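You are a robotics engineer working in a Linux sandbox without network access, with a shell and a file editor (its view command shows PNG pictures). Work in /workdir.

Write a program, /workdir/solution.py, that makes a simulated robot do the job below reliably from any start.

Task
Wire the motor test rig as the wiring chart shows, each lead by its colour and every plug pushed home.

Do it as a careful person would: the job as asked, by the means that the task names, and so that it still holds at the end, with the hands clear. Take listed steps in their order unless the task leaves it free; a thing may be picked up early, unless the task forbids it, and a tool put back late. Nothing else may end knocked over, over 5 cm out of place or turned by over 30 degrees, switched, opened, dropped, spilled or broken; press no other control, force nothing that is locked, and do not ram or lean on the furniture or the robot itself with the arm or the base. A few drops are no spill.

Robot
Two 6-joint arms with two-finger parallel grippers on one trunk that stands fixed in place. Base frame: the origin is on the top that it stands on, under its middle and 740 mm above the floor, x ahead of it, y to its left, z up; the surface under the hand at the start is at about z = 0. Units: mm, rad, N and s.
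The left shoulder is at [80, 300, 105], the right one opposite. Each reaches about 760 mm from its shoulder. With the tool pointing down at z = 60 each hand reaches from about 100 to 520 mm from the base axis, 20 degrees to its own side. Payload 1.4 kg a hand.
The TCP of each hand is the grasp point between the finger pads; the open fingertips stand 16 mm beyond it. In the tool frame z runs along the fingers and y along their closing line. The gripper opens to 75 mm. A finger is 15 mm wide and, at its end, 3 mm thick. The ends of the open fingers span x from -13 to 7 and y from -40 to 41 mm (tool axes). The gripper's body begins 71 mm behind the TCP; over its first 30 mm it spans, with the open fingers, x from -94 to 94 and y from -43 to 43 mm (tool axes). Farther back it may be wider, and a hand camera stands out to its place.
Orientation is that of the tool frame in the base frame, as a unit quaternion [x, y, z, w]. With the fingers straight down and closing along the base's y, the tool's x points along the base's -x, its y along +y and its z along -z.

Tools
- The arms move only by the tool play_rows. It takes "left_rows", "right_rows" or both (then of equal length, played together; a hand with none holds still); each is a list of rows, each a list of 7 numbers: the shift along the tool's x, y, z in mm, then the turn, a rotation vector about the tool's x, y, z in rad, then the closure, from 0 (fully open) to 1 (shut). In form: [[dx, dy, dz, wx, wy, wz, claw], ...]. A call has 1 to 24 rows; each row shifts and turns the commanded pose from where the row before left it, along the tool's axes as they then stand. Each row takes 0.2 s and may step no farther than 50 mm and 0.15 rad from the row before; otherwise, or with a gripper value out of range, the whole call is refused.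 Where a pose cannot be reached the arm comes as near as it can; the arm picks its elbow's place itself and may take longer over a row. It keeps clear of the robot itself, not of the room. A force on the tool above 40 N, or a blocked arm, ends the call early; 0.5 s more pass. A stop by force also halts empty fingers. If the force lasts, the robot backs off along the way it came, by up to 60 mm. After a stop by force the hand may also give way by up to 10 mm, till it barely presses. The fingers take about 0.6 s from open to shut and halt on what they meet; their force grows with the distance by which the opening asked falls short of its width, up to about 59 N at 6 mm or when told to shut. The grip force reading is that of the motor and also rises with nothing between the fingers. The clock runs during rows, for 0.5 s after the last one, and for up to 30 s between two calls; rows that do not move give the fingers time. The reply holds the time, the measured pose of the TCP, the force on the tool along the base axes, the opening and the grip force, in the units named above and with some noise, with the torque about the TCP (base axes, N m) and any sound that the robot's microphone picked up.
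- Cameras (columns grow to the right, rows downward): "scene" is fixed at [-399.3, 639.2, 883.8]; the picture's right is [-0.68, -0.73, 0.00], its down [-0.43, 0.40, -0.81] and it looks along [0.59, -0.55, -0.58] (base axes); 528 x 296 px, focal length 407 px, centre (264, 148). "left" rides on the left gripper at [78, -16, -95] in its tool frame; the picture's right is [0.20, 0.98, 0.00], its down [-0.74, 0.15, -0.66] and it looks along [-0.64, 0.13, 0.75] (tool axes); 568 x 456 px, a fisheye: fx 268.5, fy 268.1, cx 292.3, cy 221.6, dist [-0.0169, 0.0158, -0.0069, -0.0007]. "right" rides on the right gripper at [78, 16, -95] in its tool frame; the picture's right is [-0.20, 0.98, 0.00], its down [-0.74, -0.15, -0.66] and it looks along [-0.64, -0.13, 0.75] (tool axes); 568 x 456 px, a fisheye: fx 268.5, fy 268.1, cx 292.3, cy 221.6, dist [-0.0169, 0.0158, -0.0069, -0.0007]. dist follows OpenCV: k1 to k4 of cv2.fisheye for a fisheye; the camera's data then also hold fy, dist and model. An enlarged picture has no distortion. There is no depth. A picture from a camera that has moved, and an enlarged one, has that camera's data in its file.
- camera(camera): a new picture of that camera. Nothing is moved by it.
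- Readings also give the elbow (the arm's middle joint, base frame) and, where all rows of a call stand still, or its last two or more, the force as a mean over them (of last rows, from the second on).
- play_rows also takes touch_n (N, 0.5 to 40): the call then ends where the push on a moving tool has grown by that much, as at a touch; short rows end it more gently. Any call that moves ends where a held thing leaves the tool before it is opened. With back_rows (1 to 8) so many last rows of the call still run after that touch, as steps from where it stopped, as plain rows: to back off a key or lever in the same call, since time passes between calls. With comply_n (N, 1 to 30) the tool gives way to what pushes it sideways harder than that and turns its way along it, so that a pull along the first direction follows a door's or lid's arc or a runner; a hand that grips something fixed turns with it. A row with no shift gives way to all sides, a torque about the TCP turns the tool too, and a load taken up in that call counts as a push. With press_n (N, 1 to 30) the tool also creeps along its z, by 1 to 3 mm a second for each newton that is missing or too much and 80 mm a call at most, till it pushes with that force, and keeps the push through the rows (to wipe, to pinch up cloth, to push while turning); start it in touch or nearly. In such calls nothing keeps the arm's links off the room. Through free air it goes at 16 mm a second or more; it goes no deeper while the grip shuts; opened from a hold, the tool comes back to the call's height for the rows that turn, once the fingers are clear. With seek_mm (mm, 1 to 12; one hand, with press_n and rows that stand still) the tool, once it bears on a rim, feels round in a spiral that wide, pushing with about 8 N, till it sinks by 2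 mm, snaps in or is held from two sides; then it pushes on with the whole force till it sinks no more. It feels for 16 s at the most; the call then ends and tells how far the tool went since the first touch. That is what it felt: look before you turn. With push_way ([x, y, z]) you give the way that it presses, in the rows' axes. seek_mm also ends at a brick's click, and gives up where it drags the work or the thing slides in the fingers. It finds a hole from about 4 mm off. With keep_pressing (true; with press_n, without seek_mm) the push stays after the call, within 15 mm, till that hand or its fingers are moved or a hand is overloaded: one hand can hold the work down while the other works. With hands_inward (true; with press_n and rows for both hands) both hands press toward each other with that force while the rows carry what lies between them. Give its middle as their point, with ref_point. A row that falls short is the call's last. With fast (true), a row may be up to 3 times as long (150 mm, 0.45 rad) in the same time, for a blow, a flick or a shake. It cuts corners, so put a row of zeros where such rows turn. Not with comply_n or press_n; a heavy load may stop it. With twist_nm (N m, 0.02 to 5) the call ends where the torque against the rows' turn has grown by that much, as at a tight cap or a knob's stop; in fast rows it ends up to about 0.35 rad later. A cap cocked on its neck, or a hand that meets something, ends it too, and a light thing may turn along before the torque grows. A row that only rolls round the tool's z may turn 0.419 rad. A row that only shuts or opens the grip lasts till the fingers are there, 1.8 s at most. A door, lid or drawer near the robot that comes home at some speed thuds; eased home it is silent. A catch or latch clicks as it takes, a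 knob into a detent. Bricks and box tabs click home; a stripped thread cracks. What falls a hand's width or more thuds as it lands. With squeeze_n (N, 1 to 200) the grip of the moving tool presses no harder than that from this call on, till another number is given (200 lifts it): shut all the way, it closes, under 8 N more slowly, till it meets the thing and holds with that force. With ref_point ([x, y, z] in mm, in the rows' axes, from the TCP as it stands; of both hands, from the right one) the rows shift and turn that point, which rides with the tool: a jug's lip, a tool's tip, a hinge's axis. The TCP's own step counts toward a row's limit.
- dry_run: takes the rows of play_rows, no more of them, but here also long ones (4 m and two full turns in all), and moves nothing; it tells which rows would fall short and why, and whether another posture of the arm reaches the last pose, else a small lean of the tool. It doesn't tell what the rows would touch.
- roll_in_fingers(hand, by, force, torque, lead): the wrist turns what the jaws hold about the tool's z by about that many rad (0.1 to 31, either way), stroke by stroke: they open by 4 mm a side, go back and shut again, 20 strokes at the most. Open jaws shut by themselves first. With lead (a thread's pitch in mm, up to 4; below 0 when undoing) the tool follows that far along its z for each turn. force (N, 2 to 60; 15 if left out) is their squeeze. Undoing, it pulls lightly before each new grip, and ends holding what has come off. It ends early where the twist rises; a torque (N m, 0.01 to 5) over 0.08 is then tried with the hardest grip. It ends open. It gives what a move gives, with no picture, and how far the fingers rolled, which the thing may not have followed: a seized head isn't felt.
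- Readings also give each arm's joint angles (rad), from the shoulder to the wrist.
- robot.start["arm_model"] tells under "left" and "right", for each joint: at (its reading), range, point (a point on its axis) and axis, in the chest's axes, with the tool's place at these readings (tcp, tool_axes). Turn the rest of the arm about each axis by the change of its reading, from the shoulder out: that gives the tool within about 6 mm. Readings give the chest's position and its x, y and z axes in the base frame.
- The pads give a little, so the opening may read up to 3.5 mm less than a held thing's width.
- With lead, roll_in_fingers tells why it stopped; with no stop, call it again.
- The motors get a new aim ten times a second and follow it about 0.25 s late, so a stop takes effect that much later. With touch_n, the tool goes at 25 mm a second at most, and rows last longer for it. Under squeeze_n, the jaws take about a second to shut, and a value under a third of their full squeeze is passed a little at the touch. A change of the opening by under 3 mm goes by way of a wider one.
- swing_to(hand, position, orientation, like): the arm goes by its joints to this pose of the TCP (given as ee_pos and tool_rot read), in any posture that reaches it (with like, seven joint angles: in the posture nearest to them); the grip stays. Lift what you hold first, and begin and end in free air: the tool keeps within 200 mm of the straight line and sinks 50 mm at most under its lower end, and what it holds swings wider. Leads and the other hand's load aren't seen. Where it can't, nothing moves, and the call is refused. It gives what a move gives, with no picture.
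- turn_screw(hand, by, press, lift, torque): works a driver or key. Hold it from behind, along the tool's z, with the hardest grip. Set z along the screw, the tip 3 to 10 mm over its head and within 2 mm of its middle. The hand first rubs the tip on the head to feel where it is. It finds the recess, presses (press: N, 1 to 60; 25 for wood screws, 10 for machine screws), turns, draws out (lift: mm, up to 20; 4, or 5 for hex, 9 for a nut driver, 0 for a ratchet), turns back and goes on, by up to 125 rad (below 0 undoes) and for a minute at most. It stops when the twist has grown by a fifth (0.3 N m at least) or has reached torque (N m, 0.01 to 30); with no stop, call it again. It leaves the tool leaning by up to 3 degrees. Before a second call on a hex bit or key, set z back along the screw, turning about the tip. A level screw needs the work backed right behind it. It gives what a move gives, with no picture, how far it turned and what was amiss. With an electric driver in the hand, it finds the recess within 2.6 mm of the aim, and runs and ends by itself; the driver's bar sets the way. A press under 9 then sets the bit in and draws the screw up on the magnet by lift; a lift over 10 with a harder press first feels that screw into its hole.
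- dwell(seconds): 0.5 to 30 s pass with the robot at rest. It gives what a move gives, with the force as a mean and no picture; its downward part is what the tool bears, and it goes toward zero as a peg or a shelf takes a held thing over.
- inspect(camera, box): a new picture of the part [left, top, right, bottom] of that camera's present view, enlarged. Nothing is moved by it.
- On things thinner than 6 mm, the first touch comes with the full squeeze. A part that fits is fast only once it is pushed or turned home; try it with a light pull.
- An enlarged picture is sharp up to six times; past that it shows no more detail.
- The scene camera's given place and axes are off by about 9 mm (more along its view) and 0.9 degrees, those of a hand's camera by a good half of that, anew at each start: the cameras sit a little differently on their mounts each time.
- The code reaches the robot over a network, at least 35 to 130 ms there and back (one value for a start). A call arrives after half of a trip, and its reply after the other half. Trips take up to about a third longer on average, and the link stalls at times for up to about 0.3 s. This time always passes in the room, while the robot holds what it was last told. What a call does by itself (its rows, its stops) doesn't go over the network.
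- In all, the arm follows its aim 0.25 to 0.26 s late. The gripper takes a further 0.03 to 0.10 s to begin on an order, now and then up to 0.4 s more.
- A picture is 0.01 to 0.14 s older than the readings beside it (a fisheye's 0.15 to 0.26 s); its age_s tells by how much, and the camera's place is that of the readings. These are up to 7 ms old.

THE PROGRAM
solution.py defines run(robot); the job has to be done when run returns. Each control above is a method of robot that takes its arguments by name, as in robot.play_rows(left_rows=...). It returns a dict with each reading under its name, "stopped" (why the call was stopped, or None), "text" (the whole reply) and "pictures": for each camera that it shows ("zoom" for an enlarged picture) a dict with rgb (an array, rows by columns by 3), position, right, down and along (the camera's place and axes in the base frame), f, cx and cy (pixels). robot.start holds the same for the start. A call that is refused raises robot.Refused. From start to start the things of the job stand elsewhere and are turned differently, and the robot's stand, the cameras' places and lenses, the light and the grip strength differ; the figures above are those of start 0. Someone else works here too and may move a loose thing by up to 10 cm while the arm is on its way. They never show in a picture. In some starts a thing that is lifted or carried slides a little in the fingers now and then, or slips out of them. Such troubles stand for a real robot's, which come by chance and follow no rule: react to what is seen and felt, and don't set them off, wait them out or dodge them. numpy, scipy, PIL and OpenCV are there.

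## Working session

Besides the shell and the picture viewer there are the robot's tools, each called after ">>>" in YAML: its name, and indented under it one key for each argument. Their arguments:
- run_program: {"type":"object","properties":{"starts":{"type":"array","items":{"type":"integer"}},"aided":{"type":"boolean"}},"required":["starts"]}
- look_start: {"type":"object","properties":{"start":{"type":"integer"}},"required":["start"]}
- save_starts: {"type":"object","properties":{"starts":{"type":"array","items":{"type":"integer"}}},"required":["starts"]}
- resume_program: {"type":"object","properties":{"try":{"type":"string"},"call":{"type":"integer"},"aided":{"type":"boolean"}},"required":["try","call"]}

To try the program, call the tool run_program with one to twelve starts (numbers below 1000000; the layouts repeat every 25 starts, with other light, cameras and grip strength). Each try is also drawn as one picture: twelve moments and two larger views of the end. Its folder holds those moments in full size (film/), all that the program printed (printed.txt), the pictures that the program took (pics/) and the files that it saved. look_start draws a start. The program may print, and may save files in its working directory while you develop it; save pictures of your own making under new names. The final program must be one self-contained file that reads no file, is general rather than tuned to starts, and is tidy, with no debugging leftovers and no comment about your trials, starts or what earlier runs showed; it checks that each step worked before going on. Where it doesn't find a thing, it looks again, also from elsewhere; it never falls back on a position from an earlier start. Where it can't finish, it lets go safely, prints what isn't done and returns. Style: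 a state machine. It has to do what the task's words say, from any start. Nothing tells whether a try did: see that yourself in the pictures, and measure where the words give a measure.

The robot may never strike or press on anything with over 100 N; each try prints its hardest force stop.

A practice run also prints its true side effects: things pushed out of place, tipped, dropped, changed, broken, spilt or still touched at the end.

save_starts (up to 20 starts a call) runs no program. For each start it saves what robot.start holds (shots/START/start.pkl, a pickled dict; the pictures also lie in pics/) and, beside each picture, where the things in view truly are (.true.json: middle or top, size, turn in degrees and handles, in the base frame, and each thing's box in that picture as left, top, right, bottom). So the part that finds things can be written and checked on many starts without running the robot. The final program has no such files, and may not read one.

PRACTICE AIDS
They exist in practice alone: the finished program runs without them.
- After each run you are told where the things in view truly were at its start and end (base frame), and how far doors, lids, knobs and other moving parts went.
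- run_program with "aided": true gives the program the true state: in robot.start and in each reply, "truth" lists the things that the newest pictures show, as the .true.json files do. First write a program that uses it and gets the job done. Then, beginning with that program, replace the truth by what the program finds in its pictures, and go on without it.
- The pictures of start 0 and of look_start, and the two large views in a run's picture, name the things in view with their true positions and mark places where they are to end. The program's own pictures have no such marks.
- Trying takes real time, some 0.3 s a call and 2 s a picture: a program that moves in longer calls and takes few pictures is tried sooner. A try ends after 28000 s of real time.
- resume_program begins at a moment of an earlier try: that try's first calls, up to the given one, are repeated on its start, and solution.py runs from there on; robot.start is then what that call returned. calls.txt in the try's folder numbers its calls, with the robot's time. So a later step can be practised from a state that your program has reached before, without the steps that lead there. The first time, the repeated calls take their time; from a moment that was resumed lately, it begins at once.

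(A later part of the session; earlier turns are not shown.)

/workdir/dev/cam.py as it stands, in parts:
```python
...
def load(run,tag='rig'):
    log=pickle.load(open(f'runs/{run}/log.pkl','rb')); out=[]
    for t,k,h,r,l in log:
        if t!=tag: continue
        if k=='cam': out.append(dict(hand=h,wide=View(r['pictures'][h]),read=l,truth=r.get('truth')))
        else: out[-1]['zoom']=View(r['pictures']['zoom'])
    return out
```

```bash
cd /workdir; cat src/e_arm.py src/f_plan.py
```

```text
# ---------------------------------------------------------------- one arm

FULL_OPENING = 75.0
FINGER = [np.array(part, float) for part in (  # convex parts of the finger on +y, when shut, in the tool frame
    [(7, 0, 16), (7, 3.4, 16), (-1, 0, 14.5), (-1, 3, 14.5), (-9, 0, 7), (-22, 0, -9), (-22, 6, -9), (7, 0, -9), (7, 8, -9)],
    [(-22, 0, -9), (-22, 6, -9), (7, 0, -9), (7, 8, -9), (8, 25.5, -54), (8, 25.5, -75), (8, 0, -75), (-65, 0, -75), (-50, 25, -75)])]
FINGERTIP = np.array([6, 1.7, 16])
PALM = np.array([(x, y, z) for x in (0, -90) for y in (-62, 62) for z in (-70, -135)], float)
CAMERA_HOUSING = np.array([(x, y, z) for x in (40, 94) for y in (-40, 40) for z in (-75, -125)], float)
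STIFFNESS = np.array([300, 330, 330, 11, 11, 11]) * 1000.0  # of the joints, N mm per rad


def hand_parts(opening):
    return [(part + opening / 2 * Y) * (1, side, 1) for part in FINGER for side in (-1, 1)] + [PALM]


class Arm:
    """Moves one hand in the rig frame and takes its pictures."""

    def __init__(self, robot, hand):
        self.robot, self.hand, self.reply = robot, hand, robot.start
        self.side = 1 if hand == "left" else -1
        chain = Chain(robot.start["arm_model"][hand], np.array(robot.start["chest position"], float))
        self.model = HandModel(chain, self.read.inv() * View(robot.start["pictures"][hand]).as_read)
        self.aim = self.read  # what would be read if nothing held the hand back
        self.closure = 0.0
        self.wood = None
        self.clicked = False

    def reading(self, name):
        return self.reply[f"{self.hand}_{name}"]

    @property
    def read(self):
        return Pose(self.reading("ee_pos"), Rotation.from_quat(self.reading("tool_rot")).as_matrix())

    @property
    def q(self):
        return np.array(self.reading("joint angles"), float)[self.model.chain.joints]

    @property
    def width(self):
        return self.reading("gripper_width")

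    @property
    def tool(self):
        return self.model.tool(self.read, self.q)

    def reaches(self, *goals, margin=0.04):
        return all(self.model.reading_for(goal, margin=margin)[2] < 1 for goal in goals)

    def steer(self, *aims, step=35, rest=1):
        """Takes the aim through these poses of the base frame.  Tells whether it got there without a stop."""
        rows = []
        for aim in aims:
            way = aim.minus(self.aim)
            count = max(1, int(np.ceil(max(np.linalg.norm(way[:3]) / step, np.linalg.norm(way[3:]) / 0.13))))
            for _ in range(count):
                rows.append(np.r_[way[:3] @ self.aim.R, way[3:] @ self.aim.R] / count)
                self.aim = self.aim.nudged(way / count)
        rows = [[float(v) for v in (*row, self.closure)] for row in rows + [np.zeros(6)] * rest]
        for first in range(0, len(rows), 24):
            self.reply = self.robot.play_rows(**{f"{self.hand}_rows": rows[first:first + 24]})
            self.clicked |= any(line.startswith("heard") and ("snap" in line or "click" in line)
                                for line in self.reply["text"].splitlines())
            if self.reply["stopped"]:
                self.aim = self.read
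                return False
        return True

    def move(self, *goals, **pace):
        """Goes through these tool poses in straight lines."""
        return self.steer(*(self.model.reading_for(goal, self.q)[0] for goal in goals), **pace)

    def correct(self, goal, step=12):
        """Goes to a tool pose nearby, making up for how far the hand trails its aim."""
        lag = self.read.minus(self.aim)
        self.aim = self.aim.nudged(lag / max(1, np.linalg.norm(lag[:3]) / 10, np.linalg.norm(lag[3:]) / 0.06))
        return self.move(goal, step=step)

    def bear(self, goal, force, point, step=4):
        """Aims so that the soft joints, with the tool at goal, exert this force at this point."""
        reading, q, _ = self.model.reading_for(goal, self.q)
        into_base = reading.R @ goal.R.T
        pose, J = self.model.chain.forward(q)
        torques = J.T @ np.r_[into_base @ force, into_base @ np.cross(point - goal.p, force)]
        return self.steer(self.model.chain.forward(q + torques / STIFFNESS)[0] * pose.inv() * reading, step=step)

    def open_to(self, opening):
        """Sets the opening for the moves that follow."""
        self.closure = float(np.clip(1 - opening / FULL_OPENING, 0, 1))

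    def grip(self, opening):
        self.open_to(opening)
        return self.steer(rest=3)

    def find_fingertips(self, views):
        """Learns the camera's seat from the open fingertips, which stay dark in pictures from different places."""
        view = views[0]
        grey = np.max([v.image.mean(2) / np.median(v.image.mean(2)[v.clear > 0]) for v in views], 0)
        down, found = hand_pose([0, 0, 0], 0, 30).R.T @ -Z, []
        tips = [(FINGERTIP + self.width / 2 * Y) * (1, side, 1) for side in (-1, 1)]
        for tip in tips:
            guess, lower = view.pixel(self.model.seat().inv()([tip, tip + down]))
            along, per_mm = unit(lower - guess), np.linalg.norm(lower - guess)
            a, b = np.mgrid[-30:16:0.1, -22:22:0.1] * per_mm
            pixels = guess + a[..., None] * along + b[..., None] * (-along[1], along[0])
            patch = sample(grey.astype(np.float32), pixels)
            dark, light = np.percentile(patch[:200], 10), np.percentile(patch[200:], 60)
            labels = cv2.connectedComponents((patch < 0.55 * dark + 0.45 * light).astype(np.uint8))[1]
            if light < 1.5 * dark or not labels[:40].any():
                return False
            finger = labels == np.bincount(labels[:40].ravel())[1:].argmax() + 1
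            last = np.flatnonzero(finger.any(1)).max()
            columns = np.flatnonzero(finger[max(0, last - 12)])
            if last > len(finger) - 5 or not 15 < np.ptp(columns) < 70:
                return False
            found.append(pixels[last, int(round(columns.mean()))])
        self.model.learn(lambda d: (view.pixel(self.model.seat(d).inv()(tips)) - found).ravel(), np.eye(4) / 0.5 ** 2)
        return True

    def enlarge(self, wide, point, size):
        """An enlarged picture of so many mm around a point in the camera's axes."""
        half = min(size / 2 * wide.focal[0] / np.linalg.norm(point), 200)
        rows, columns = wide.clear.shape
        u, v = np.clip(wide.pixel(point), half + 1, (columns - half - 1, rows - half - 1))
        box = [int(round(value)) for value in (u - half, v - half, u + half, v + half)]
        return View(self.robot.inspect(camera=self.hand, box=box)["pictures"]["zoom"])

    def look(self, point=None, size=70, plugs=(), afresh=False):
        """A wide picture or, with a point of the rig frame, an enlarged one.  Both tell the hand where it is.

        plugs are the convex parts (rig frame) of what stands before the jacks.
        """
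        into_camera, seat = (self.tool * self.model.seat()).inv(), self.model.seat().inv()
        hand = [seat(part) for part in hand_parts(self.width)]
        views = [View(self.robot.camera(camera=self.hand)["pictures"][self.hand]).without(hand, 2.0)]
        if point is not None:
            views.append(self.enlarge(views[0], into_camera(point), size).without(hand, 0.5))
        covers = [into_camera(part) for part in plugs]
        fitting = self.model.follow([view.without(covers, 1.5) for view in views], self.q, afresh)
        tool = self.model.tool(views[0].as_read * self.model.nominal_seat.inv(), self.q)
        for view in views:
            view.tool, view.camera, view.fitting = tool, tool * self.model.seat(), fitting
        wood = table_tint(views[0])
        views[-1].wood = self.wood = self.wood if wood is None else wood
        return views[-1]


# ---------------------------------------------------------------- planning

WIRING = {  # the chart: each lead's left and right jack
    "red": ("supply +", "controller +"), "black": ("supply -", "controller -"),
    "orange": ("tester OUT", "controller IN"), "yellow": ("controller A", "motor 1"),
    "blue": ("controller B", "motor 3"), "green": ("controller C", "motor 2"),
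}
LEAD_OF = {jack: colour for colour, jacks in WIRING.items() for jack in jacks}
CABLE_LENGTH = 380.0
OPENING = 21.0
RIG_BLOCKS = [((0, -last, 0), (120, -first, top)) for first, last, top, _ in BOXES] + [
    ((0, -BOARD_ENDS[1], 0), (130, -BOARD_ENDS[0], 13)),  # board
    ((15, -480, 0), (120, -90, 102)),  # knob and cooling fins
    ((8, -645, 0), (110, -575, 135)),  # motor
    ((110, -700, 0), (200, 50, 400))]  # chart
HAND_POINTS = np.vstack([filled(part) for part in hand_parts(OPENING) + [CAMERA_HOUSING]])
GRIPS = sorted(  # cost, distance from the body's rear, pitch, yaw
    (0.25 * (back - 6) + abs(pitch - 30) / 10 + abs(wrap(np.radians(2 * yaw))) * 3 + 4 * (abs(yaw) > 90), back, pitch, yaw)
    for back in (6, 9, 13, 17, 21) for pitch in (30, 36, 20, 5) for yaw in (0, -15, 15, -30, 30, 180))


def seated_pose(jack, roll=0.0):
    return Pose(jack_point(jack), turn(np.radians(roll) * X))


def staged_pose(jack):
    """Where a plug is held to be looked at against the bare table."""
    return Pose(jack_point(jack) + (-80, 0, 10), turn(np.radians(15) * Y))


def grip_on(plug, shape, back, pitch, yaw):
    """The tool's pose with the fingertips just under the plug's axis, back mm from its body's rear."""
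    hand = hand_pose([0, 0, 0], np.degrees(plug.heading) + yaw, pitch)
    return hand.shifted(plug((back - shape.body) * X) + (0.8 - shape.half) * Z - hand.R @ (FINGERTIP * (1, 0, 1)))


def clearance(tool, seated):
    """The least distance from the hand to the rig and to the plugs in these jacks."""
    blocks = RIG_BLOCKS + [(jack_point(jack) - (42, 6, 6), jack_point(jack) + (0, 6, 6)) for jack in seated]
    low, high = np.array(blocks).transpose(1, 0, 2)
    points = tool(HAND_POINTS)[:, None]
    return np.linalg.norm(np.maximum(0, np.maximum(low - points, points - high)), axis=2).min()


def clutter(view, tool):
    """The share of the fingertips' way over the table that is taken by other plugs and cables."""
    tip = tool(FINGERTIP * (1, 0, 1))
    ahead, across = np.cross(tool.R[:, 1], Z), tool.R[:, 1]
    spots = np.array([tip + a * ahead + side * b * across + 1.5 * Z
                      for a in np.arange(-3, 10, 1.5) for b in (9.5, 11.5, 13.5) for side in (-1, 1)])
    if not hasattr(view, "leads"):
        view.leads = np.max([colour_mask(view, colour) for colour in WIRING], 0) * view.clear
    return sample(view.leads, view.pixel(view.camera.inv()(spots))).mean()


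def cable_between(first, second):
    """Roughly where the cable between two plugs will lie."""
    t = np.linspace(0, 1, 40)[:, None]
    for bow in np.arange(0, 300, 15.0):
        a, b, c, d = first(-36 * X), first(-(36 + bow) * X), second(-(36 + bow) * X), second(-36 * X)
        curve = (1 - t) ** 3 * a + 3 * t * (1 - t) * ((1 - t) * b + t * c) + t ** 3 * d
        if np.linalg.norm(np.diff(curve, axis=0), axis=1).sum() > CABLE_LENGTH:
            break
    return curve[:, :2]


def way_in(arm, held, jack, seated):
    """How far to roll a plug held like this so that the arm can push it home, or None if it cannot."""
    for roll in (0,) if LEAD_OF[jack] == "orange" else (0, 12, 22, 32):
        home = seated_pose(jack, -arm.side * roll) * held.inv()
        if clearance(home, set(seated) - {jack}) > 2.5 and arm.reaches(home, home.shifted(-30 * X), margin=0.07):
            return -arm.side * roll
    return None


def way_to_grasp(arm, plug, jack, seated, view=None):
    """The best grip of this arm on a plug: cost, tool pose, and whether it will do to plug in.  None if there is none."""
    shape, best = shape_of(LEAD_OF[jack]), None

    @functools.cache
    def in_reach(pitch, yaw):
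        tool = grip_on(plug, shape, 10, pitch, yaw)
        return arm.reaches(tool, tool.shifted(25 * Z))

    @functools.cache
    def roll_for(back, pitch):
        return way_in(arm, grip_on(Pose(), shape, back, pitch, 0).inv(), jack, seated)

    for cost, back, pitch, yaw in GRIPS:
        if best and cost >= best[0]:
            break
        tool = grip_on(plug, shape, back, pitch, yaw)
        cost += 30 * clutter(view, tool) if view else 0
        if best and cost >= best[0] or min(clearance(tool.shifted(up * Z), seated) for up in (0, 25)) < 3:
            continue
        if not in_reach(pitch, yaw):
            continue
        roll = roll_for(back, pitch) if abs(yaw) < 90 else None
        cost += 5 if roll is None else abs(roll) / 20
        if not best or cost < best[0]:
            best = cost, tool, roll is not None
    return best
```

```bash
cd /workdir; cat src/g_job.py; cat dev/rec.py; cat tmp/lib.py
```

```text
# ---------------------------------------------------------------- the job

SURVEY = [((295, 135, 170), 0, 30), ((300, 300, 170), -15, 20), ((350, 150, 100), -20, 25)]  # base frame, left hand
FURTHER_SURVEY = [((270, 200, 200), 0, 35), ((290, 40, 170), 0, 30), ((320, 220, 150), -10, 25)]
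PARKED = ((230, 410, 190), 25, 15)
ON_TABLE = [4, 4, 0.1, 0.01, 0.01, 0.2]  # how far a plug may be from where it was spotted, in its own axes
TRIES_PER_JACK = 7
PECKS = [(0, 0), (0, 0), (0, 1.3), (0, -1.3), (1.3, 0), (-1.3, 0)]


def base_pose(arm, place):
    (x, y, z), yaw, pitch = place
    return hand_pose((x, arm.side * y, z), arm.side * yaw, pitch)


class Job:
    """The state machine.  Each state is a method that returns the next one."""

    def __init__(self, robot):
        self.arms = [Arm(robot, hand) for hand in HANDS]
        self.arm = None  # the one at work; the other is parked
        self.loose = {colour: [] for colour in WIRING}  # poses of the plugs seen on the table
        self.seated = set()
        self.tries = dict.fromkeys(JACKS, 0)
        self.scans = 0
        self.jack = self.plug = self.held = self.roll = self.overview = None
        self.pecks = 0

    def run(self):
        state = self.survey
        while state:
            note(self, "STATE", state.__name__, self.jack)  # dev
            state = state()

    # ------------------------------------------------------------ helpers

    @property
    def colour(self):
        return LEAD_OF[self.jack]

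    @property
    def shape(self):
        return shape_of(self.colour)

    @property
    def holding(self):
        return self.arm.closure == 1 and 7 < self.arm.width < 15

    def open_jacks(self, colour):
        return [jack for jack in WIRING[colour] if jack not in self.seated]

    def look(self, point=None, size=70):
        plugs = [seated_pose(jack)(part) for jack in self.seated for part in shape_of(LEAD_OF[jack]).parts[:2]]
        if self.held:
            plugs += [(self.arm.tool * self.held)(part) for part in self.shape.parts]
        return self.arm.look(point, size, plugs)

    def rise(self):
        """The waypoint that takes the hand up and away from the rig."""
        x, y, z = self.arm.tool.p
        return Pose((min(x, -70), y, max(z, 105)), self.arm.tool.R)

    def employ(self, arm):
        """Parks the hand at work if another one is to take over."""
        if self.arm not in (None, arm):
            self.arm.move(self.rise())
            self.arm.steer(base_pose(self.arm, PARKED))
        self.arm = arm

    def look_over(self, x, y):
        """Looks down on a place of the table and notes the loose plugs around it."""
        self.arm.open_to(OPENING)
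        self.arm.move(self.rise(), hand_pose((np.clip(x - 20, -230, -100), y, 130), 0, 12))
        view = self.overview = self.look()
        for colour, known in self.loose.items():
            wanted = len(self.open_jacks(colour))
            spots = spot_plugs(view, colour) if wanted else []
            seen = [fit_plug([(view, view.camera)], colour, plug, ON_TABLE)[0] for plug, score in spots
                    if score > 0.62 and abs(plug.p[1] - y) < 220 and -850 < plug.p[1] < 150][:wanted]
            note(self, "over", colour, view.fitting, [(p.p[:2], round(np.degrees(p.heading)), round(float(s), 2)) for p, s in spots]) if spots else 0  # dev
            unseen = [plug for plug in known if abs(plug.p[1] - y) > 110 or not view.shows(view.camera.inv()([plug.p]))[0]]
            self.loose[colour] = (seen + [a for a in unseen if all(np.linalg.norm(a.p - b.p) > 25 for b in seen)])[:wanted]

    def other_end(self, jack, plug):
        """The pose of the other plug of this lead, if it is known."""
        colour = LEAD_OF[jack]
        ends = [seated_pose(j) for j in WIRING[colour] if j != jack and j in self.seated]
        return next(iter(ends + [other for other in self.loose[colour] if other is not plug]), None)

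    def drawback(self, jack, plug):
        """How much plugging this one in now would hinder the rest."""
        goal, end = seated_pose(jack), self.other_end(jack, plug)
        rest = np.array([other(-20 * X)[:2] for plugs in self.loose.values() for other in plugs if other is not plug]).reshape(-1, 2)
        cost = 2 * self.tries[jack] + np.linalg.norm(goal.p - plug.p) / 300
        cost += 3 * ((np.abs(rest[:, 1] - goal.p[1]) < 40) & (rest[:, 0] > -100)).sum()
        if end:
            gaps = np.linalg.norm(rest[:, None] - cable_between(goal, end)[:-4], axis=2).min(1)
            cost += np.exp(-(gaps / 25) ** 2).sum() + max(0, np.linalg.norm(goal.p - end.p) - 280) / 10
        return cost

    def fit_held(self, view, slack):
        """Measures how the plug sits in the fingers.  Tells whether it was made out."""
        held, share, count = fit_plug([(view, self.arm.model.seat())], self.colour, self.held,
                                      [1.2 * slack, 0.6, 0.8 * slack, 0.02, 0.05 * slack, 0.02])
        note(self, "in hand", (self.held.inv() * held).minus(Pose()) * (1, 1, 1, 57, 57, 57), round(share, 2), count)  # dev
        if share < 0.5 or count < 12:
            return False
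        self.held = held
        return True

    # ------------------------------------------------------------ states

    def survey(self):
        """Each hand finds the rig and learns its own errors."""
        for arm in self.arms:
            for place in SURVEY[:1] + FURTHER_SURVEY:
                arm.steer(base_pose(arm, place))
                views = [arm.look(afresh=True)]
                if views[0].fitting > 100:
                    break
            else:
                print("The rig was not found.")
                return self.finish
            for place in SURVEY[1:]:
                arm.steer(base_pose(arm, place))
                views.append(arm.look())
            arm.find_fingertips(views)
            note(self, arm.hand, [v.fitting for v in views], arm.model.state[:3], arm.model.state[12:15])  # dev
            arm.steer(base_pose(arm, SURVEY[1]), base_pose(arm, PARKED))
        return self.scan

    def scan(self):
        """Looks along the table for the loose plugs, from a different distance each time."""
        x = (-100, -200, -60, -150)[self.scans % 4]
        self.scans += 1
        for y in np.arange(-660, 60, 135) + 40 * (self.scans % 2):
            if all(len(self.loose[colour]) == len(self.open_jacks(colour)) for colour in WIRING):
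                break
            view = hand_pose((np.clip(x - 20, -230, -100), y, 130), 0, 12)
            arms = [arm for arm in self.arms if arm.reaches(view)]
            if arms:
                self.employ(min(arms, key=lambda arm: -arm.side * arm.model.reading_for(view)[0].p[1]))
                self.look_over(x, y)
        return self.choose

    def choose(self):
        """Picks the next plug, its jack and the hand."""
        pairs = []
        for colour, plugs in self.loose.items():
            jacks = self.open_jacks(colour)
            if len(plugs) == len(jacks):
                pairs += zip(jacks, sorted(plugs, key=lambda plug: -plug.p[1]))
            elif plugs:
                pairs.append((min(jacks, key=lambda jack: abs(jack_point(jack)[1] - plugs[0].p[1])), plugs[0]))
        pairs = [(jack, plug) for jack, plug in pairs if self.tries[jack] < TRIES_PER_JACK]
        note(self, "pairs", [(j, p.p[:2].round(), round(np.degrees(p.heading)), round(self.drawback(j, p), 1)) for j, p in pairs])  # dev
        for jack, plug in sorted(pairs, key=lambda pair: self.drawback(*pair)):
            ways = [(way[0] + 0.3 * (arm is not self.arm), arm) for arm in self.arms
                    if (way := way_to_grasp(arm, plug, jack, self.seated))]
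            note(self, jack, [(round(c, 1), a.hand) for c, a in ways])  # dev
            if ways:
                self.employ(min(ways, key=lambda way: way[0])[1])
                self.jack, self.plug = jack, plug
                self.tries[jack] += 1
                return self.find
        if len(self.seated) < len(JACKS) and self.scans < 8:
            return self.scan
        return self.finish

    def find(self):
        """Makes sure from above that the plug still lies there."""
        self.look_over(*self.plug.p[:2])
        near = [plug for plug in self.loose[self.colour] if np.linalg.norm(plug.p - self.plug.p) < 30]
        if not near:
            return self.choose
        self.plug = min(near, key=lambda plug: np.linalg.norm(plug.p - self.plug.p))
        return self.grasp

    def grasp(self):
        """Comes down over the plug, looking twice on the way, and takes it."""
        arm, plug, view = self.arm, self.plug, self.overview
        self.loose[self.colour].remove(plug)
        way = way_to_grasp(arm, plug, self.jack, self.seated, view)
        if not way or not arm.move(way[1].shifted(70 * Z - 15 * X), way[1].shifted(25 * Z)):
            return self.choose
        view = self.look(plug(-15 * X), 80)
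        plug, share, count = fit_plug([(view, view.camera)], self.colour, plug, ON_TABLE)
        note(self, "hover", plug.p, round(np.degrees(plug.heading)), round(share, 2), count, view.fitting, (self.plug.inv() * plug).p)  # dev
        way = way_to_grasp(arm, plug, self.jack, self.seated, view)
        if share < 0.4 or not way:
            return self.choose
        note(self, "way", round(way[0], 1), way[2], clutter(view, way[1]))  # dev
        grip = plug.inv() * way[1]
        arm.correct(way[1].shifted(2 * Z))
        view = self.look(plug(-15 * X), 60)
        seen, share, count = fit_plug([(view, view.camera)], self.colour, plug, ON_TABLE)
        note(self, "low", (plug.inv() * seen).p, round(share, 2), count, view.fitting, "err", (seen * grip).minus(arm.tool)[:3])  # dev
        plug = seen if share > 0.5 else plug
        arm.correct(plug * grip)
        arm.grip(0)
        note(self, "shut err", (plug * grip).minus(arm.tool)[:3], arm.width)  # dev
        if not self.holding:
            arm.grip(OPENING)
            return self.choose
        self.held = between_fingers(arm.tool.inv() * plug)
        self.pecks = 0
        return self.carry

    def carry(self):
        """Takes the plug in front of its jack and sees how it sits in the fingers."""
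        arm = self.arm
        plug, staged = arm.tool * self.held, staged_pose(self.jack)
        clear = plug.shifted(8 * Z + min(0, -70 - plug.p[0]) * X)
        high = Pose((*clear.p[:2], 70), clear.R)
        self.roll = way_in(arm, self.held, self.jack, self.seated)
        if self.roll is None:
            return self.set_down
        staged = staged * Pose(R=turn(np.radians(self.roll) * X))
        arm.move(*(pose * self.held.inv() for pose in (clear, high, staged.shifted(14 * Z), staged)), step=25)
        return self.check_grip

    def check_grip(self):
        if not self.holding:
            return self.let_go
        view = self.look((self.arm.tool * self.held)(-20 * X), 60)
        note(self, "staged err", (staged_pose(self.jack).minus(self.arm.tool * self.held)) * (1, 1, 1, 57, 57, 57), view.fitting)  # dev
        if not self.fit_held(view, 1) and not self.fit_held(view, 4):
            return self.set_down
        self.roll = way_in(self.arm, self.held, self.jack, self.seated)
        return self.set_down if self.roll is None else self.line_up

    def line_up(self):
        """Brings the pin before the hole, by sight."""
        arm = self.arm
        ready = seated_pose(self.jack, self.roll).shifted((-self.shape.pin, *PECKS[self.pecks])) * self.held.inv()
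        arm.move(ready.shifted(-14 * X))
        for gap in (7, 4, 4, 4, 4):
            view = self.look(jack_point(self.jack), 110) if gap < 7 else self.look()
            miss = (ready * self.held)(self.shape.pin * X) - (arm.tool * self.held)(self.shape.pin * X)
            note(self, "miss", miss, ready.minus(arm.tool)[3:] * 57, view.fitting)  # dev
            if gap < 7 and np.linalg.norm(miss[1:]) < 0.6:
                break
            arm.correct(ready.shifted(-gap * X))
        return self.push if self.holding else self.let_go

    def push(self):
        """Feeds the pin in and pushes harder by steps till the plug clicks."""
        arm, pin = self.arm, self.shape.pin
        home = seated_pose(self.jack, self.roll).shifted((0, *PECKS[self.pecks])) * self.held.inv()
        arm.clicked = False
        arm.correct(home.shifted((3 - pin) * X), step=4)
        for force in (2, 4, 6, 8, 10, 13, 16, 20):
            short = max(0, -(arm.tool * self.held).p[0])
            note(self, "push", force, "short", round(short, 1), home.minus(arm.tool) * (1, 1, 1, 57, 57, 57), arm.reading("contact_force"), arm.clicked)  # dev
            if force >= 8 and short > pin - 2 and not arm.clicked:
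                break
            goal = home.shifted(min(0, 2 - short) * X)
            if not arm.bear(goal, force * X, (goal * self.held)(pin * X)):
                break
        view = self.look(jack_point(self.jack), 110)  # dev
        note(self, "pushed", home.minus(arm.tool) * (1, 1, 1, 57, 57, 57), (arm.tool * self.held).minus(seated_pose(self.jack))[:3], arm.reading("contact_force"), arm.clicked)  # dev
        if arm.clicked:
            return self.release
        self.pecks += 1
        back = staged_pose(self.jack) * Pose(R=turn(np.radians(self.roll) * X))
        arm.move(home.shifted(-(pin + 12) * X), back * self.held.inv(), step=15)
        return self.check_grip if self.pecks < len(PECKS) else self.set_down

    def release(self):
        """Lets go of the seated plug and sees that it stays."""
        arm = self.arm
        arm.steer(arm.read, step=8)
        arm.grip(OPENING)
        self.held = None
        self.seated.add(self.jack)
        arm.move(arm.tool * Pose(-25 * Z), hand_pose(jack_point(self.jack) + (-25, 0, 75), 0, 5))
        view = self.look(jack_point(self.jack) - 15 * X, 70)
        plug, share, count = fit_plug([(view, view.camera)], self.colour, seated_pose(self.jack), [3, 0.5, 0.5, 0.3, 0.03, 0.03])
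        note(self, "seated", plug.minus(seated_pose(self.jack)) * (1, 1, 1, 57, 57, 57), round(share, 2), count, view.fitting)  # dev
        return self.choose

    def set_down(self):
        """Lays the plug on a free spot, straight and as near its jack as this hand gets, to be taken anew."""
        arm, here = self.arm, self.arm.tool * self.held
        end = self.other_end(self.jack, None)
        others = [plug(-15 * X) for plugs in self.loose.values() for plug in plugs]
        spots = []
        for x in (-90, -125, -160):
            for y in np.linspace(jack_point(self.jack)[1], here.p[1], 7):
                for share in (0, 0.4, 0.7):
                    spot = lying(x, y, share * here.heading, self.shape)
                    crowd = sum(np.exp(-(np.linalg.norm(spot(-15 * X) - other) / 45) ** 2) for other in others)
                    taut = max(0, np.linalg.norm(spot.p - end.p) - 280) if end else 0
                    cost = abs(y - jack_point(self.jack)[1]) / 100 + 2 * abs(spot.heading) + 4 * crowd + taut / 10
                    spots.append((cost, spot))
        for _, spot in sorted(spots, key=lambda spot: spot[0]):
            tool = spot * self.held.inv()
            if tool(CAMERA_HOUSING)[:, 2].min() > 5 and clearance(tool, self.seated) > 5 and arm.reaches(tool):
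                away = here.shifted(8 * Z * (here.p[2] < 30) + min(0, -70 - here.p[0]) * X)
                way = away, Pose((*away.p[:2], 60), away.R), spot.shifted(55 * Z), spot.shifted(12 * Z)
                arm.move(*(pose * self.held.inv() for pose in way), step=25)
                self.look()
                arm.correct(tool.shifted(Z))
                self.loose[self.colour].append(spot)
                break
        return self.let_go

    def let_go(self):
        self.arm.grip(OPENING)
        self.held = None
        self.look_over(*self.arm.tool.p[:2])
        return self.choose

    def finish(self):
        self.employ(None)
        for jack, colour in LEAD_OF.items():
            if jack not in self.seated:
                print(f"Not done: the {colour} lead is not in {jack}.")


def between_fingers(held):
    """Where a plug (tool frame) comes to lie as the fingers shut on it."""
    along, across = unit(held.R[:, 0] * (1, 0, 1)), np.sign(held.R[1, 1]) * Y
    return Pose(held.p * (1, 0, 1), np.transpose([along, across, np.cross(along, across)]))


def run(robot):
    Job(robot).run()


# ---- development only: record every call
import pickle as _pickle, time as _time
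np.set_printoptions(suppress=True, linewidth=220, precision=2)
class _Recorder:
    def __init__(s, robot):
        s._r = robot; s.start = robot.start; s.Refused = robot.Refused; s.calls = []; s.f = open('calls.pkl', 'wb')
        _pickle.dump(robot.start, s.f)
    def __getattr__(s, name):
        def call(**kw):
            try: r = getattr(s._r, name)(**kw)
            except s.Refused as e:
                _pickle.dump((name, kw, str(e)), s.f); s.calls.append(name); raise
            s.calls.append(name)
            slim = dict(r, pictures={k: {a: b for a, b in p.items() if a != 'rgb'} for k, p in r.get('pictures', {}).items()})
            _pickle.dump((name, kw, slim), s.f); s.f.flush()
            return r
        return call
_run = run
def run(robot):
    _run(robot if type(robot).__name__ == 'Replay' else _Recorder(robot))
def note(job, *a):
    arm = job.arm or job.arms[0]
    t = max(x.reply['t'] for x in job.arms)
    print(len(getattr(arm.robot, 'calls', ())), f'{t:.0f}s', arm.hand[0], *a, ('STOP ' + str(arm.reply['stopped'])[:90]) if arm.reply.get('stopped') else '', flush=True, file=_notes)
_look = Arm.look
def _logged_look(self, *a, **k):
    v = _look(self, *a, **k)
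    if type(self.robot).__name__ != 'Replay':
        with open('looks.pkl', 'ab') as f:
            _pickle.dump((len(self.robot.calls), self.hand, v.camera.p, v.camera.R, v.tool.p, v.tool.R, v.wood, v.fitting, self.width, self.model.state.copy()), f)
    return v
Arm.look = _logged_look
_notes = open('notes.txt', 'a')
import pickle,time,sys,os,json
from PIL import Image
src=''.join(open(f'/workdir/src/{n}.py').read() for n in ('a_geom','b_rig','c_plug','d_model') if os.path.exists(f'/workdir/src/{n}.py')); exec(src)
np.set_printoptions(suppress=True,linewidth=200,precision=2)
def survey(run):
    log=[l for l in pickle.load(open(f'runs/{run}/log.pkl','rb')) if l[0]=='rig']
    st=pickle.load(open(f"shots/{run.split('start')[1]}/start.pkl",'rb')); M={}; out=[]
    for h in HANDS:
        read=Pose(st[h+'_ee_pos'],Rotation.from_quat(st[h+'_tool_rot']).as_matrix())
        m=M[h]=HandModel(Chain(st['arm_model'][h],st['chest position']),read.inv()*View(st['pictures'][h]).as_read); m.ok=False
        L=[(log[i],log[i+1]) for i in range(0,len(log),2) if log[i][2]==h][::-1]; L[0],L[1]=L[1],L[0]
        for rep in range(2):
          for (t,k,_,r,l),z in L:
            v=View(r['pictures'][h]); q=np.array(l[h+'_joint angles'])[m.chain.joints]; read=v.as_read*m.nominal_seat.inv()
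            n=m.follow(v,q,afresh=not m.ok); m.ok=True
            v.tool=m.tool(read,q); v.camera=v.tool*m.seat(); v.n=n; v.hand=h; v.rgb=r['pictures'][h]['rgb']; v.read=read; v.q=q
            v.zoom=View(z[3]['pictures']['zoom']); v.zoom.camera=v.camera; v.zoom.tool=v.tool; v.zoom.rgb=z[3]['pictures']['zoom']['rgb']
            if rep: out.append(v)
    return M,out
def ray(v,u):
    m=(np.asarray(u,float)-v.centre)/v.focal
    if v.dist is None: return unit(np.r_[m,1])
    d=np.linalg.norm(m); th=d
    for _ in range(6): th=d/np.polyval([*v.dist[::-1],1],th**2)
    return np.r_[m*np.sin(th)/d,np.cos(th)]
def draw_plug(im,v,cam,plug,colour,col=(255,0,255),S=1):
    sh=shape_of(colour); ic=cam.inv()*plug; pts=outline(sh,ic.inv().p)[0]
    for u in v.pixel(ic(np.r_[pts,[[sh.pin,0,0]]])): cv2.circle(im,tuple(int(round(x)) for x in (u+.5)*S-.5),1,col,-1)
def calls(run):
    f=open(f'/workdir/runs/{run}/calls.pkl','rb'); start=pickle.load(f); out=[]
    pics=sorted(p for p in os.listdir(f'/workdir/runs/{run}/pics') if p.endswith('.png') and not p.startswith('000'))
    pics.sort(key=lambda p:int(p.split('_')[0]))
    while True:
        try: c=pickle.load(f)
        except EOFError: break
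        if not isinstance(c[2],str):
            for k,p in c[2]['pictures'].items(): p['file']=f'/workdir/runs/{run}/pics/'+pics.pop(0)
        out.append(c)
    return start,out
def pic(p): return dict(p,rgb=np.array(Image.open(p['file']).convert('RGB')))
def load_views(f='tmp/Vall.pkl'):
    Vs=[]
    for d in pickle.load(open(f,'rb')):
        v=View.__new__(View); v.__dict__=d; z=View.__new__(View); z.__dict__=d['zoom']; v.zoom=z; Vs.append(v)
    return Vs
def looks(run):
    """[(call, View)] with camera poses as the program had them"""
    st,C=calls(run); f=open(f'/workdir/runs/{run}/looks.pkl','rb'); out=[]
    while True:
        try: n,hand,p,R,tp,tR,wood,fit,width,state=pickle.load(f)
        except EOFError: break
        out.append(dict(n=n,hand=hand,camera=Pose(p,R),tool=Pose(tp,tR),wood=wood,fit=fit,width=width,state=state,pic=list(C[n-1][2]['pictures'].values())[0],wide=list(C[n-1-(C[n-1][0]=='inspect')][2]['pictures'].values())[0]))
    return out
def view_of(l,key='pic'):
    p=pic(l[key]); v=View(p); v.rgb=p['rgb']; v.camera=l['camera']; v.tool=l['tool']; v.wood=l['wood']
    seat=(l['tool'].inv()*l['camera']).inv()
    return v.without([seat(x) for x in hand_parts(l['width'])],2.0 if v.dist is not None else .5)
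exec(open('/workdir/src/e_arm.py').read())
def mosaic(vs,x0=0,x1=-380,y0=130,y1=-760,res=1.0,z=3):
    xs,ys=np.arange(x0,x1,-res),np.arange(y0,y1,-res); T=np.stack(np.broadcast_arrays(xs[:,None],ys[None],z),-1)
    best=np.zeros(T.shape[:2]); out=np.zeros(T.shape,np.uint8)
    for v in vs:
        u=v.pixel(v.camera.inv()(T)); w=sample(v.clear,u)*unit(v.camera.p-T)[...,2]; m=w>best; best[m]=w[m]; out[m]=sample(v.rgb,u)[m]
    return out
```

```bash
cd /workdir; ls -t tmp | head -20; cat dev/sheet.py; cat dev/e6.py; cat dev/stops.py; ls runs/011_start0 | head; ls shots/0 shots/0/pics; ls start0 start0/pics
```

```text
a.png
lib.py
b.png
t15.py
t14.py
t13.py
t12.py
Vall.pkl
t11.py
t10.py
t9.py
t8.py
seat0.pkl
t7.py
t6.py
t5.py
t4.py
t3.py
t2.py
pnp.pkl
# sheet.py run n1 n2 ... | a-b   [-c cols] [-w width] [-k zoom|wide]
import sys,glob,argparse,os
from PIL import Image, ImageDraw
p=argparse.ArgumentParser();p.add_argument('run');p.add_argument('n',nargs='+');p.add_argument('-c',type=int,default=4);p.add_argument('-w',type=int,default=380);p.add_argument('-k',default='');p.add_argument('-o',default='/workdir/tmp/a.png')
p.add_argument('-f',type=int,default=0);p.add_argument('-m',type=int,default=16);p.add_argument('-t',type=float,default=0)
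a=p.parse_args()
files=sorted((f for f in glob.glob(f'/workdir/runs/{a.run}/pics/*.png') if not os.path.basename(f).startswith('000')),key=lambda f:int(os.path.basename(f).split('_')[0]))
nums=[int(l.split()[0]) for l in open(f'/workdir/runs/{a.run}/calls.txt') if l.split()[-1] in('camera','inspect')]
fs=dict(zip(nums,files))
if a.n==['over']: a.n=[str(n) for n in sorted({int(l.split()[0]) for l in open(f'/workdir/runs/{a.run}/printed.txt') if ' over ' in l})][a.f:a.f+a.m]
if a.k: fs={n:f for n,f in fs.items() if ('zoom' in f)==(a.k=='zoom')}
sel=[]
for n in a.n:
    if '-' in n: lo,hi=map(int,n.split('-')); sel+=[k for k in sorted(fs) if lo<=k<=hi]
    else: sel.append(max(k for k in fs if k<=int(n)))
ims=[]
for k in sel:
    im=Image.open(fs[k]).convert('RGB'); im=im if 'scene' in fs[k] else im.rotate(180); im=im.crop((0,int(a.t*im.height),im.width,im.height)) if 'zoom' not in fs[k] else im; im=im.resize((a.w,int(im.height*a.w/im.width)),Image.LANCZOS)
    ImageDraw.Draw(im).text((3,3),f'{k} '+os.path.basename(fs[k]).split('_')[1][:-4],fill=(255,255,0)); ims.append(im)
h=max(i.height for i in ims); W=Image.new('RGB',(a.w*min(a.c,len(ims)),h*((len(ims)+a.c-1)//a.c)))
for k,i in enumerate(ims): W.paste(i,(k%a.c*a.w,k//a.c*h))
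W.save(a.o)
def _scan(self):
    for arm, ys in ((self.arms[1], (-620, -470, -320)), (self.arms[0], (-250, -100))):
        self.employ(arm); arm.open_to(0)
        for y in ys:
            arm.move(self.rise(), hand_pose((-120, y, 150), 0, 12)); v = self.look(); note(self, y, v.fitting)
            arm.move(hand_pose((-240, y, 150), 0, 14)); v = self.look(); note(self, y, v.fitting, arm.tool.p)
    return self.finish
_scan.__name__ = 'scan'; Job.scan = _scan
Job.finish = lambda self: self.employ(None)
import sys; exec(open('/workdir/tmp/lib.py').read())
for run in sys.argv[1:]:
    st,C=calls(run); print(run)
    for i,(n,kw,r) in enumerate(C):
        if isinstance(r,str): print(i+1,'REFUSED',r[:150]); continue
        if n!='play_rows': continue
        h='left' if 'left_rows' in kw else 'right'
        heard=[l for l in r['text'].splitlines() if l.startswith('heard')]
        if r['stopped'] or heard: print(' ',i+1,h[0],len(kw[h+'_rows']),np.round(r[h+'_ee_pos']),np.round(r[h+'_contact_force']),heard,(r['stopped'] or '')[11:135])
calls.pkl
calls.txt
film
film.png
pics
printed.txt
solution.py
shots/0:
pics
start.pkl

shots/0/pics:
000_left.json
000_left.png
000_left.true.json
000_right.json
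000_right.png
000_right.true.json
000_scene.json
000_scene.png
000_scene.true.json
start0:
pics

start0/pics:
000_left.json
000_left.png
000_right.json
000_right.png
000_scene.json
000_scene.png
```

View /workdir/tmp/a.png

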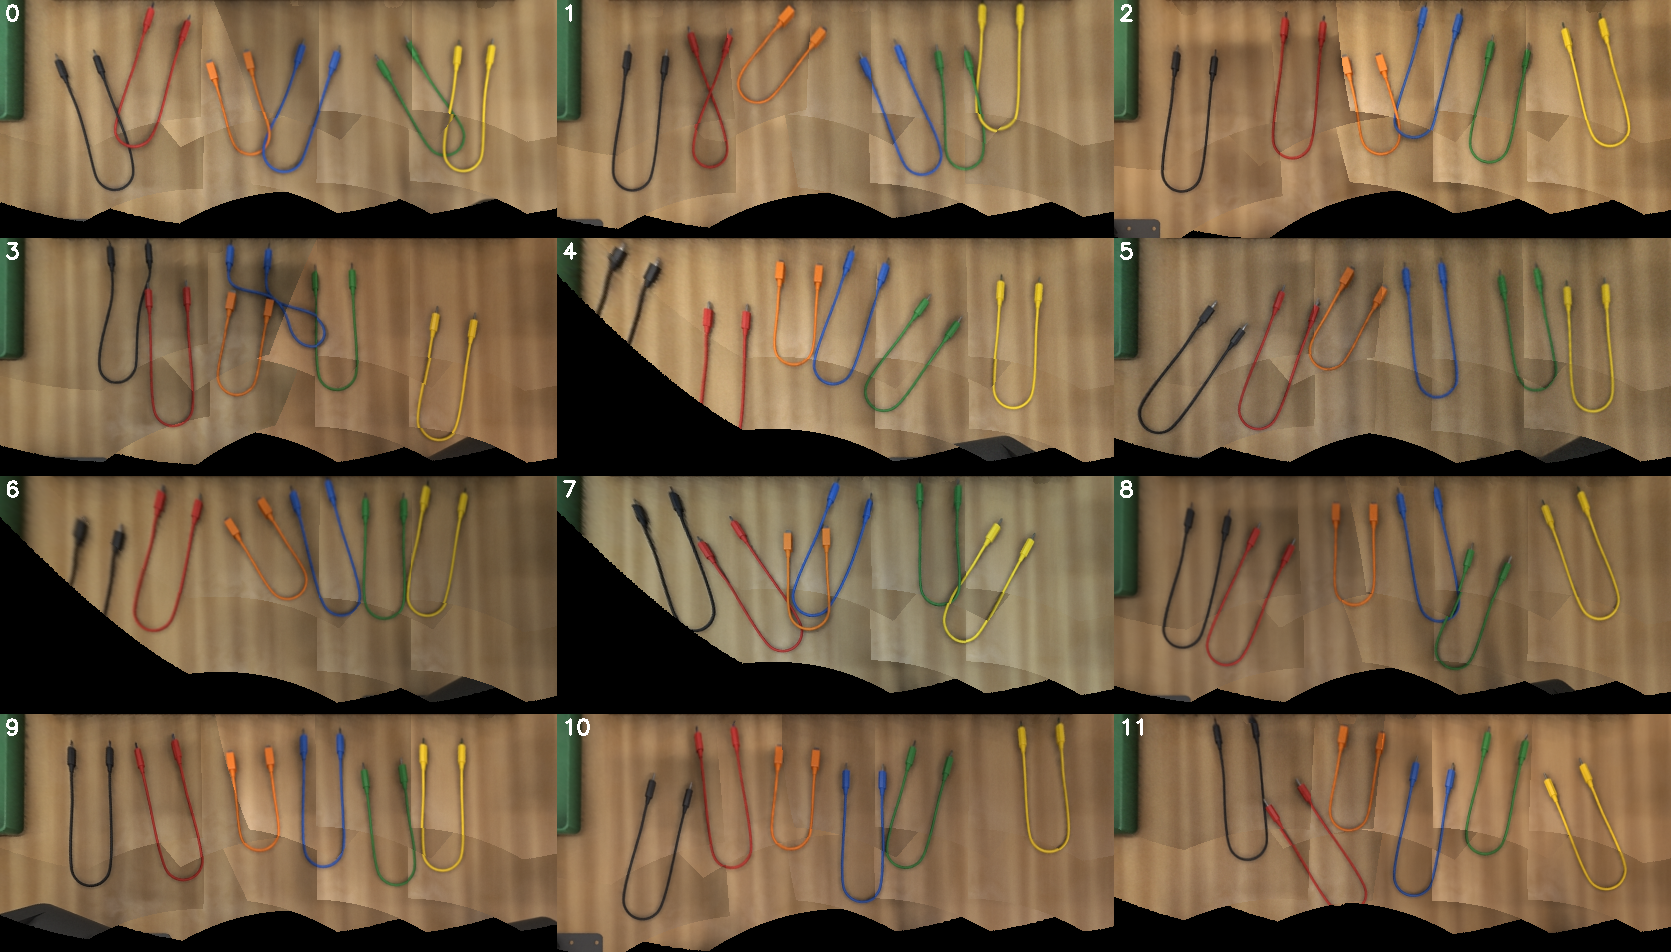

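```bash
cd /workdir; pip list 2>/dev/null | head -30; python3 dev/sheet.py 011_start7 over -c 4 -w 440 -t 0.25 -m 16; ls runs/011_start7/film; grep -c . runs/011_start7/calls.txt; cat shots/0/pics/000_scene.true.json | python3 -c "
import json,sys
d=json.load(sys.stdin)
for t in (d if isinstance(d,list) else d.get('things',d)): print(str(t)[:220])
" | head -40
```

```text
00_0s.png
01_40s.png
02_89s.png
03_128s.png
04_206s.png
05_287s.png
06_442s.png
07_606s.png
08_748s.png
09_878s.png
10_1087s.png
11_1261s.png
1090
{'name': 'red lead', 'centre': [291.0, 144.0, 4.0], 'corners': [[374.0, 88.0, 6.0], [393.0, 144.0, 6.0], [223.0, 186.0, 5.0], [212.0, 144.0, 7.0]], 'top_z': 7.0, 'box': [227, 202, 249, 246]}
{'name': 'red plug', 'centre': [415.0, 137.0, 6.0], 'size': [11.0, 11.0, 50.0], 'yaw': -107.0, 'tilt': 90, 'foot_top_z': [0.0, 11.0]}
{'name': 'red plug', 'centre': [396.0, 80.0, 6.0], 'size': [11.0, 11.0, 50.0], 'yaw': -109.0, 'tilt': 90, 'foot_top_z': [0.0, 11.0]}
{'name': 'black lead', 'centre': [224.0, 207.0, 3.0], 'corners': [[159.0, 163.0, 2.0], [320.0, 208.0, 7.0], [313.0, 267.0, 6.0], [144.0, 204.0, 2.0]], 'top_z': 8.0, 'box': [192, 242, 256, 267]}
{'name': 'black plug', 'centre': [335.0, 275.0, 6.0], 'size': [11.0, 11.0, 50.0], 'yaw': -69.0, 'tilt': 90, 'foot_top_z': [0.0, 11.0], 'box': [177, 236, 192, 243]}
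{'name': 'black plug', 'centre': [341.0, 216.0, 6.0], 'size': [11.0, 11.0, 50.0], 'yaw': -70.0, 'tilt': 88, 'foot_top_z': [-1.0, 13.0]}
{'name': 'orange lead', 'centre': [252.0, -19.0, 4.0], 'corners': [[213.0, -53.0, 5.0], [324.0, -29.0, 6.0], [309.0, 28.0, 6.0], [202.0, -11.0, 2.0]], 'top_z': 7.0, 'box': [256, 193, 297, 217]}
{'name': 'orange plug', 'centre': [327.0, 34.0, 6.0], 'size': [12.0, 12.0, 42.0], 'yaw': -74.0, 'tilt': 90, 'foot_top_z': [0.0, 12.0], 'box': [244, 198, 256, 205]}
{'name': 'orange plug', 'centre': [343.0, -24.0, 6.0], 'size': [12.0, 12.0, 42.0], 'yaw': -76.0, 'tilt': 90, 'foot_top_z': [0.0, 12.0], 'box': [255, 187, 267, 194]}
{'name': 'yellow lead', 'centre': [247.0, -370.0, 4.0], 'corners': [[334.0, -405.0, 6.0], [333.0, -354.0, 6.0], [182.0, -342.0, 5.0], [179.0, -385.0, 2.0]], 'top_z': 7.0, 'box': [329, 147, 368, 173]}
{'name': 'yellow plug', 'centre': [355.0, -356.0, 6.0], 'size': [11.0, 11.0, 50.0], 'yaw': -96.0, 'tilt': 89, 'foot_top_z': [0.0, 12.0]}
{'name': 'yellow plug', 'centre': [357.0, -408.0, 6.0], 'size': [11.0, 11.0, 50.0], 'yaw': -98.0, 'tilt': 90, 'foot_top_z': [0.0, 11.0]}
{'name': 'blue lead', 'centre': [244.0, -95.0, 5.0], 'corners': [[326.0, -154.0, 6.0], [337.0, -97.0, 6.0], [188.0, -49.0, 10.0], [170.0, -88.0, 7.0]], 'top_z': 11.0, 'box': [278, 176, 315, 212]}
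{'name': 'blue plug', 'centre': [359.0, -104.0, 6.0], 'size': [11.0, 11.0, 50.0], 'yaw': -107.0, 'tilt': 90, 'foot_top_z': [0.0, 11.0], 'box': [271, 174, 279, 183]}
{'name': 'blue plug', 'centre': [348.0, -161.0, 6.0], 'size': [11.0, 11.0, 50.0], 'yaw': -109.0, 'tilt': 90, 'foot_top_z': [0.0, 11.0], 'box': [285, 168, 293, 177]}
{'name': 'green lead', 'centre': [260.0, -315.0, 3.0], 'corners': [[222.0, -366.0, 2.0], [345.0, -295.0, 6.0], [316.0, -248.0, 6.0], [197.0, -332.0, 2.0]], 'top_z': 6.0, 'box': [313, 157, 358, 174]}
```

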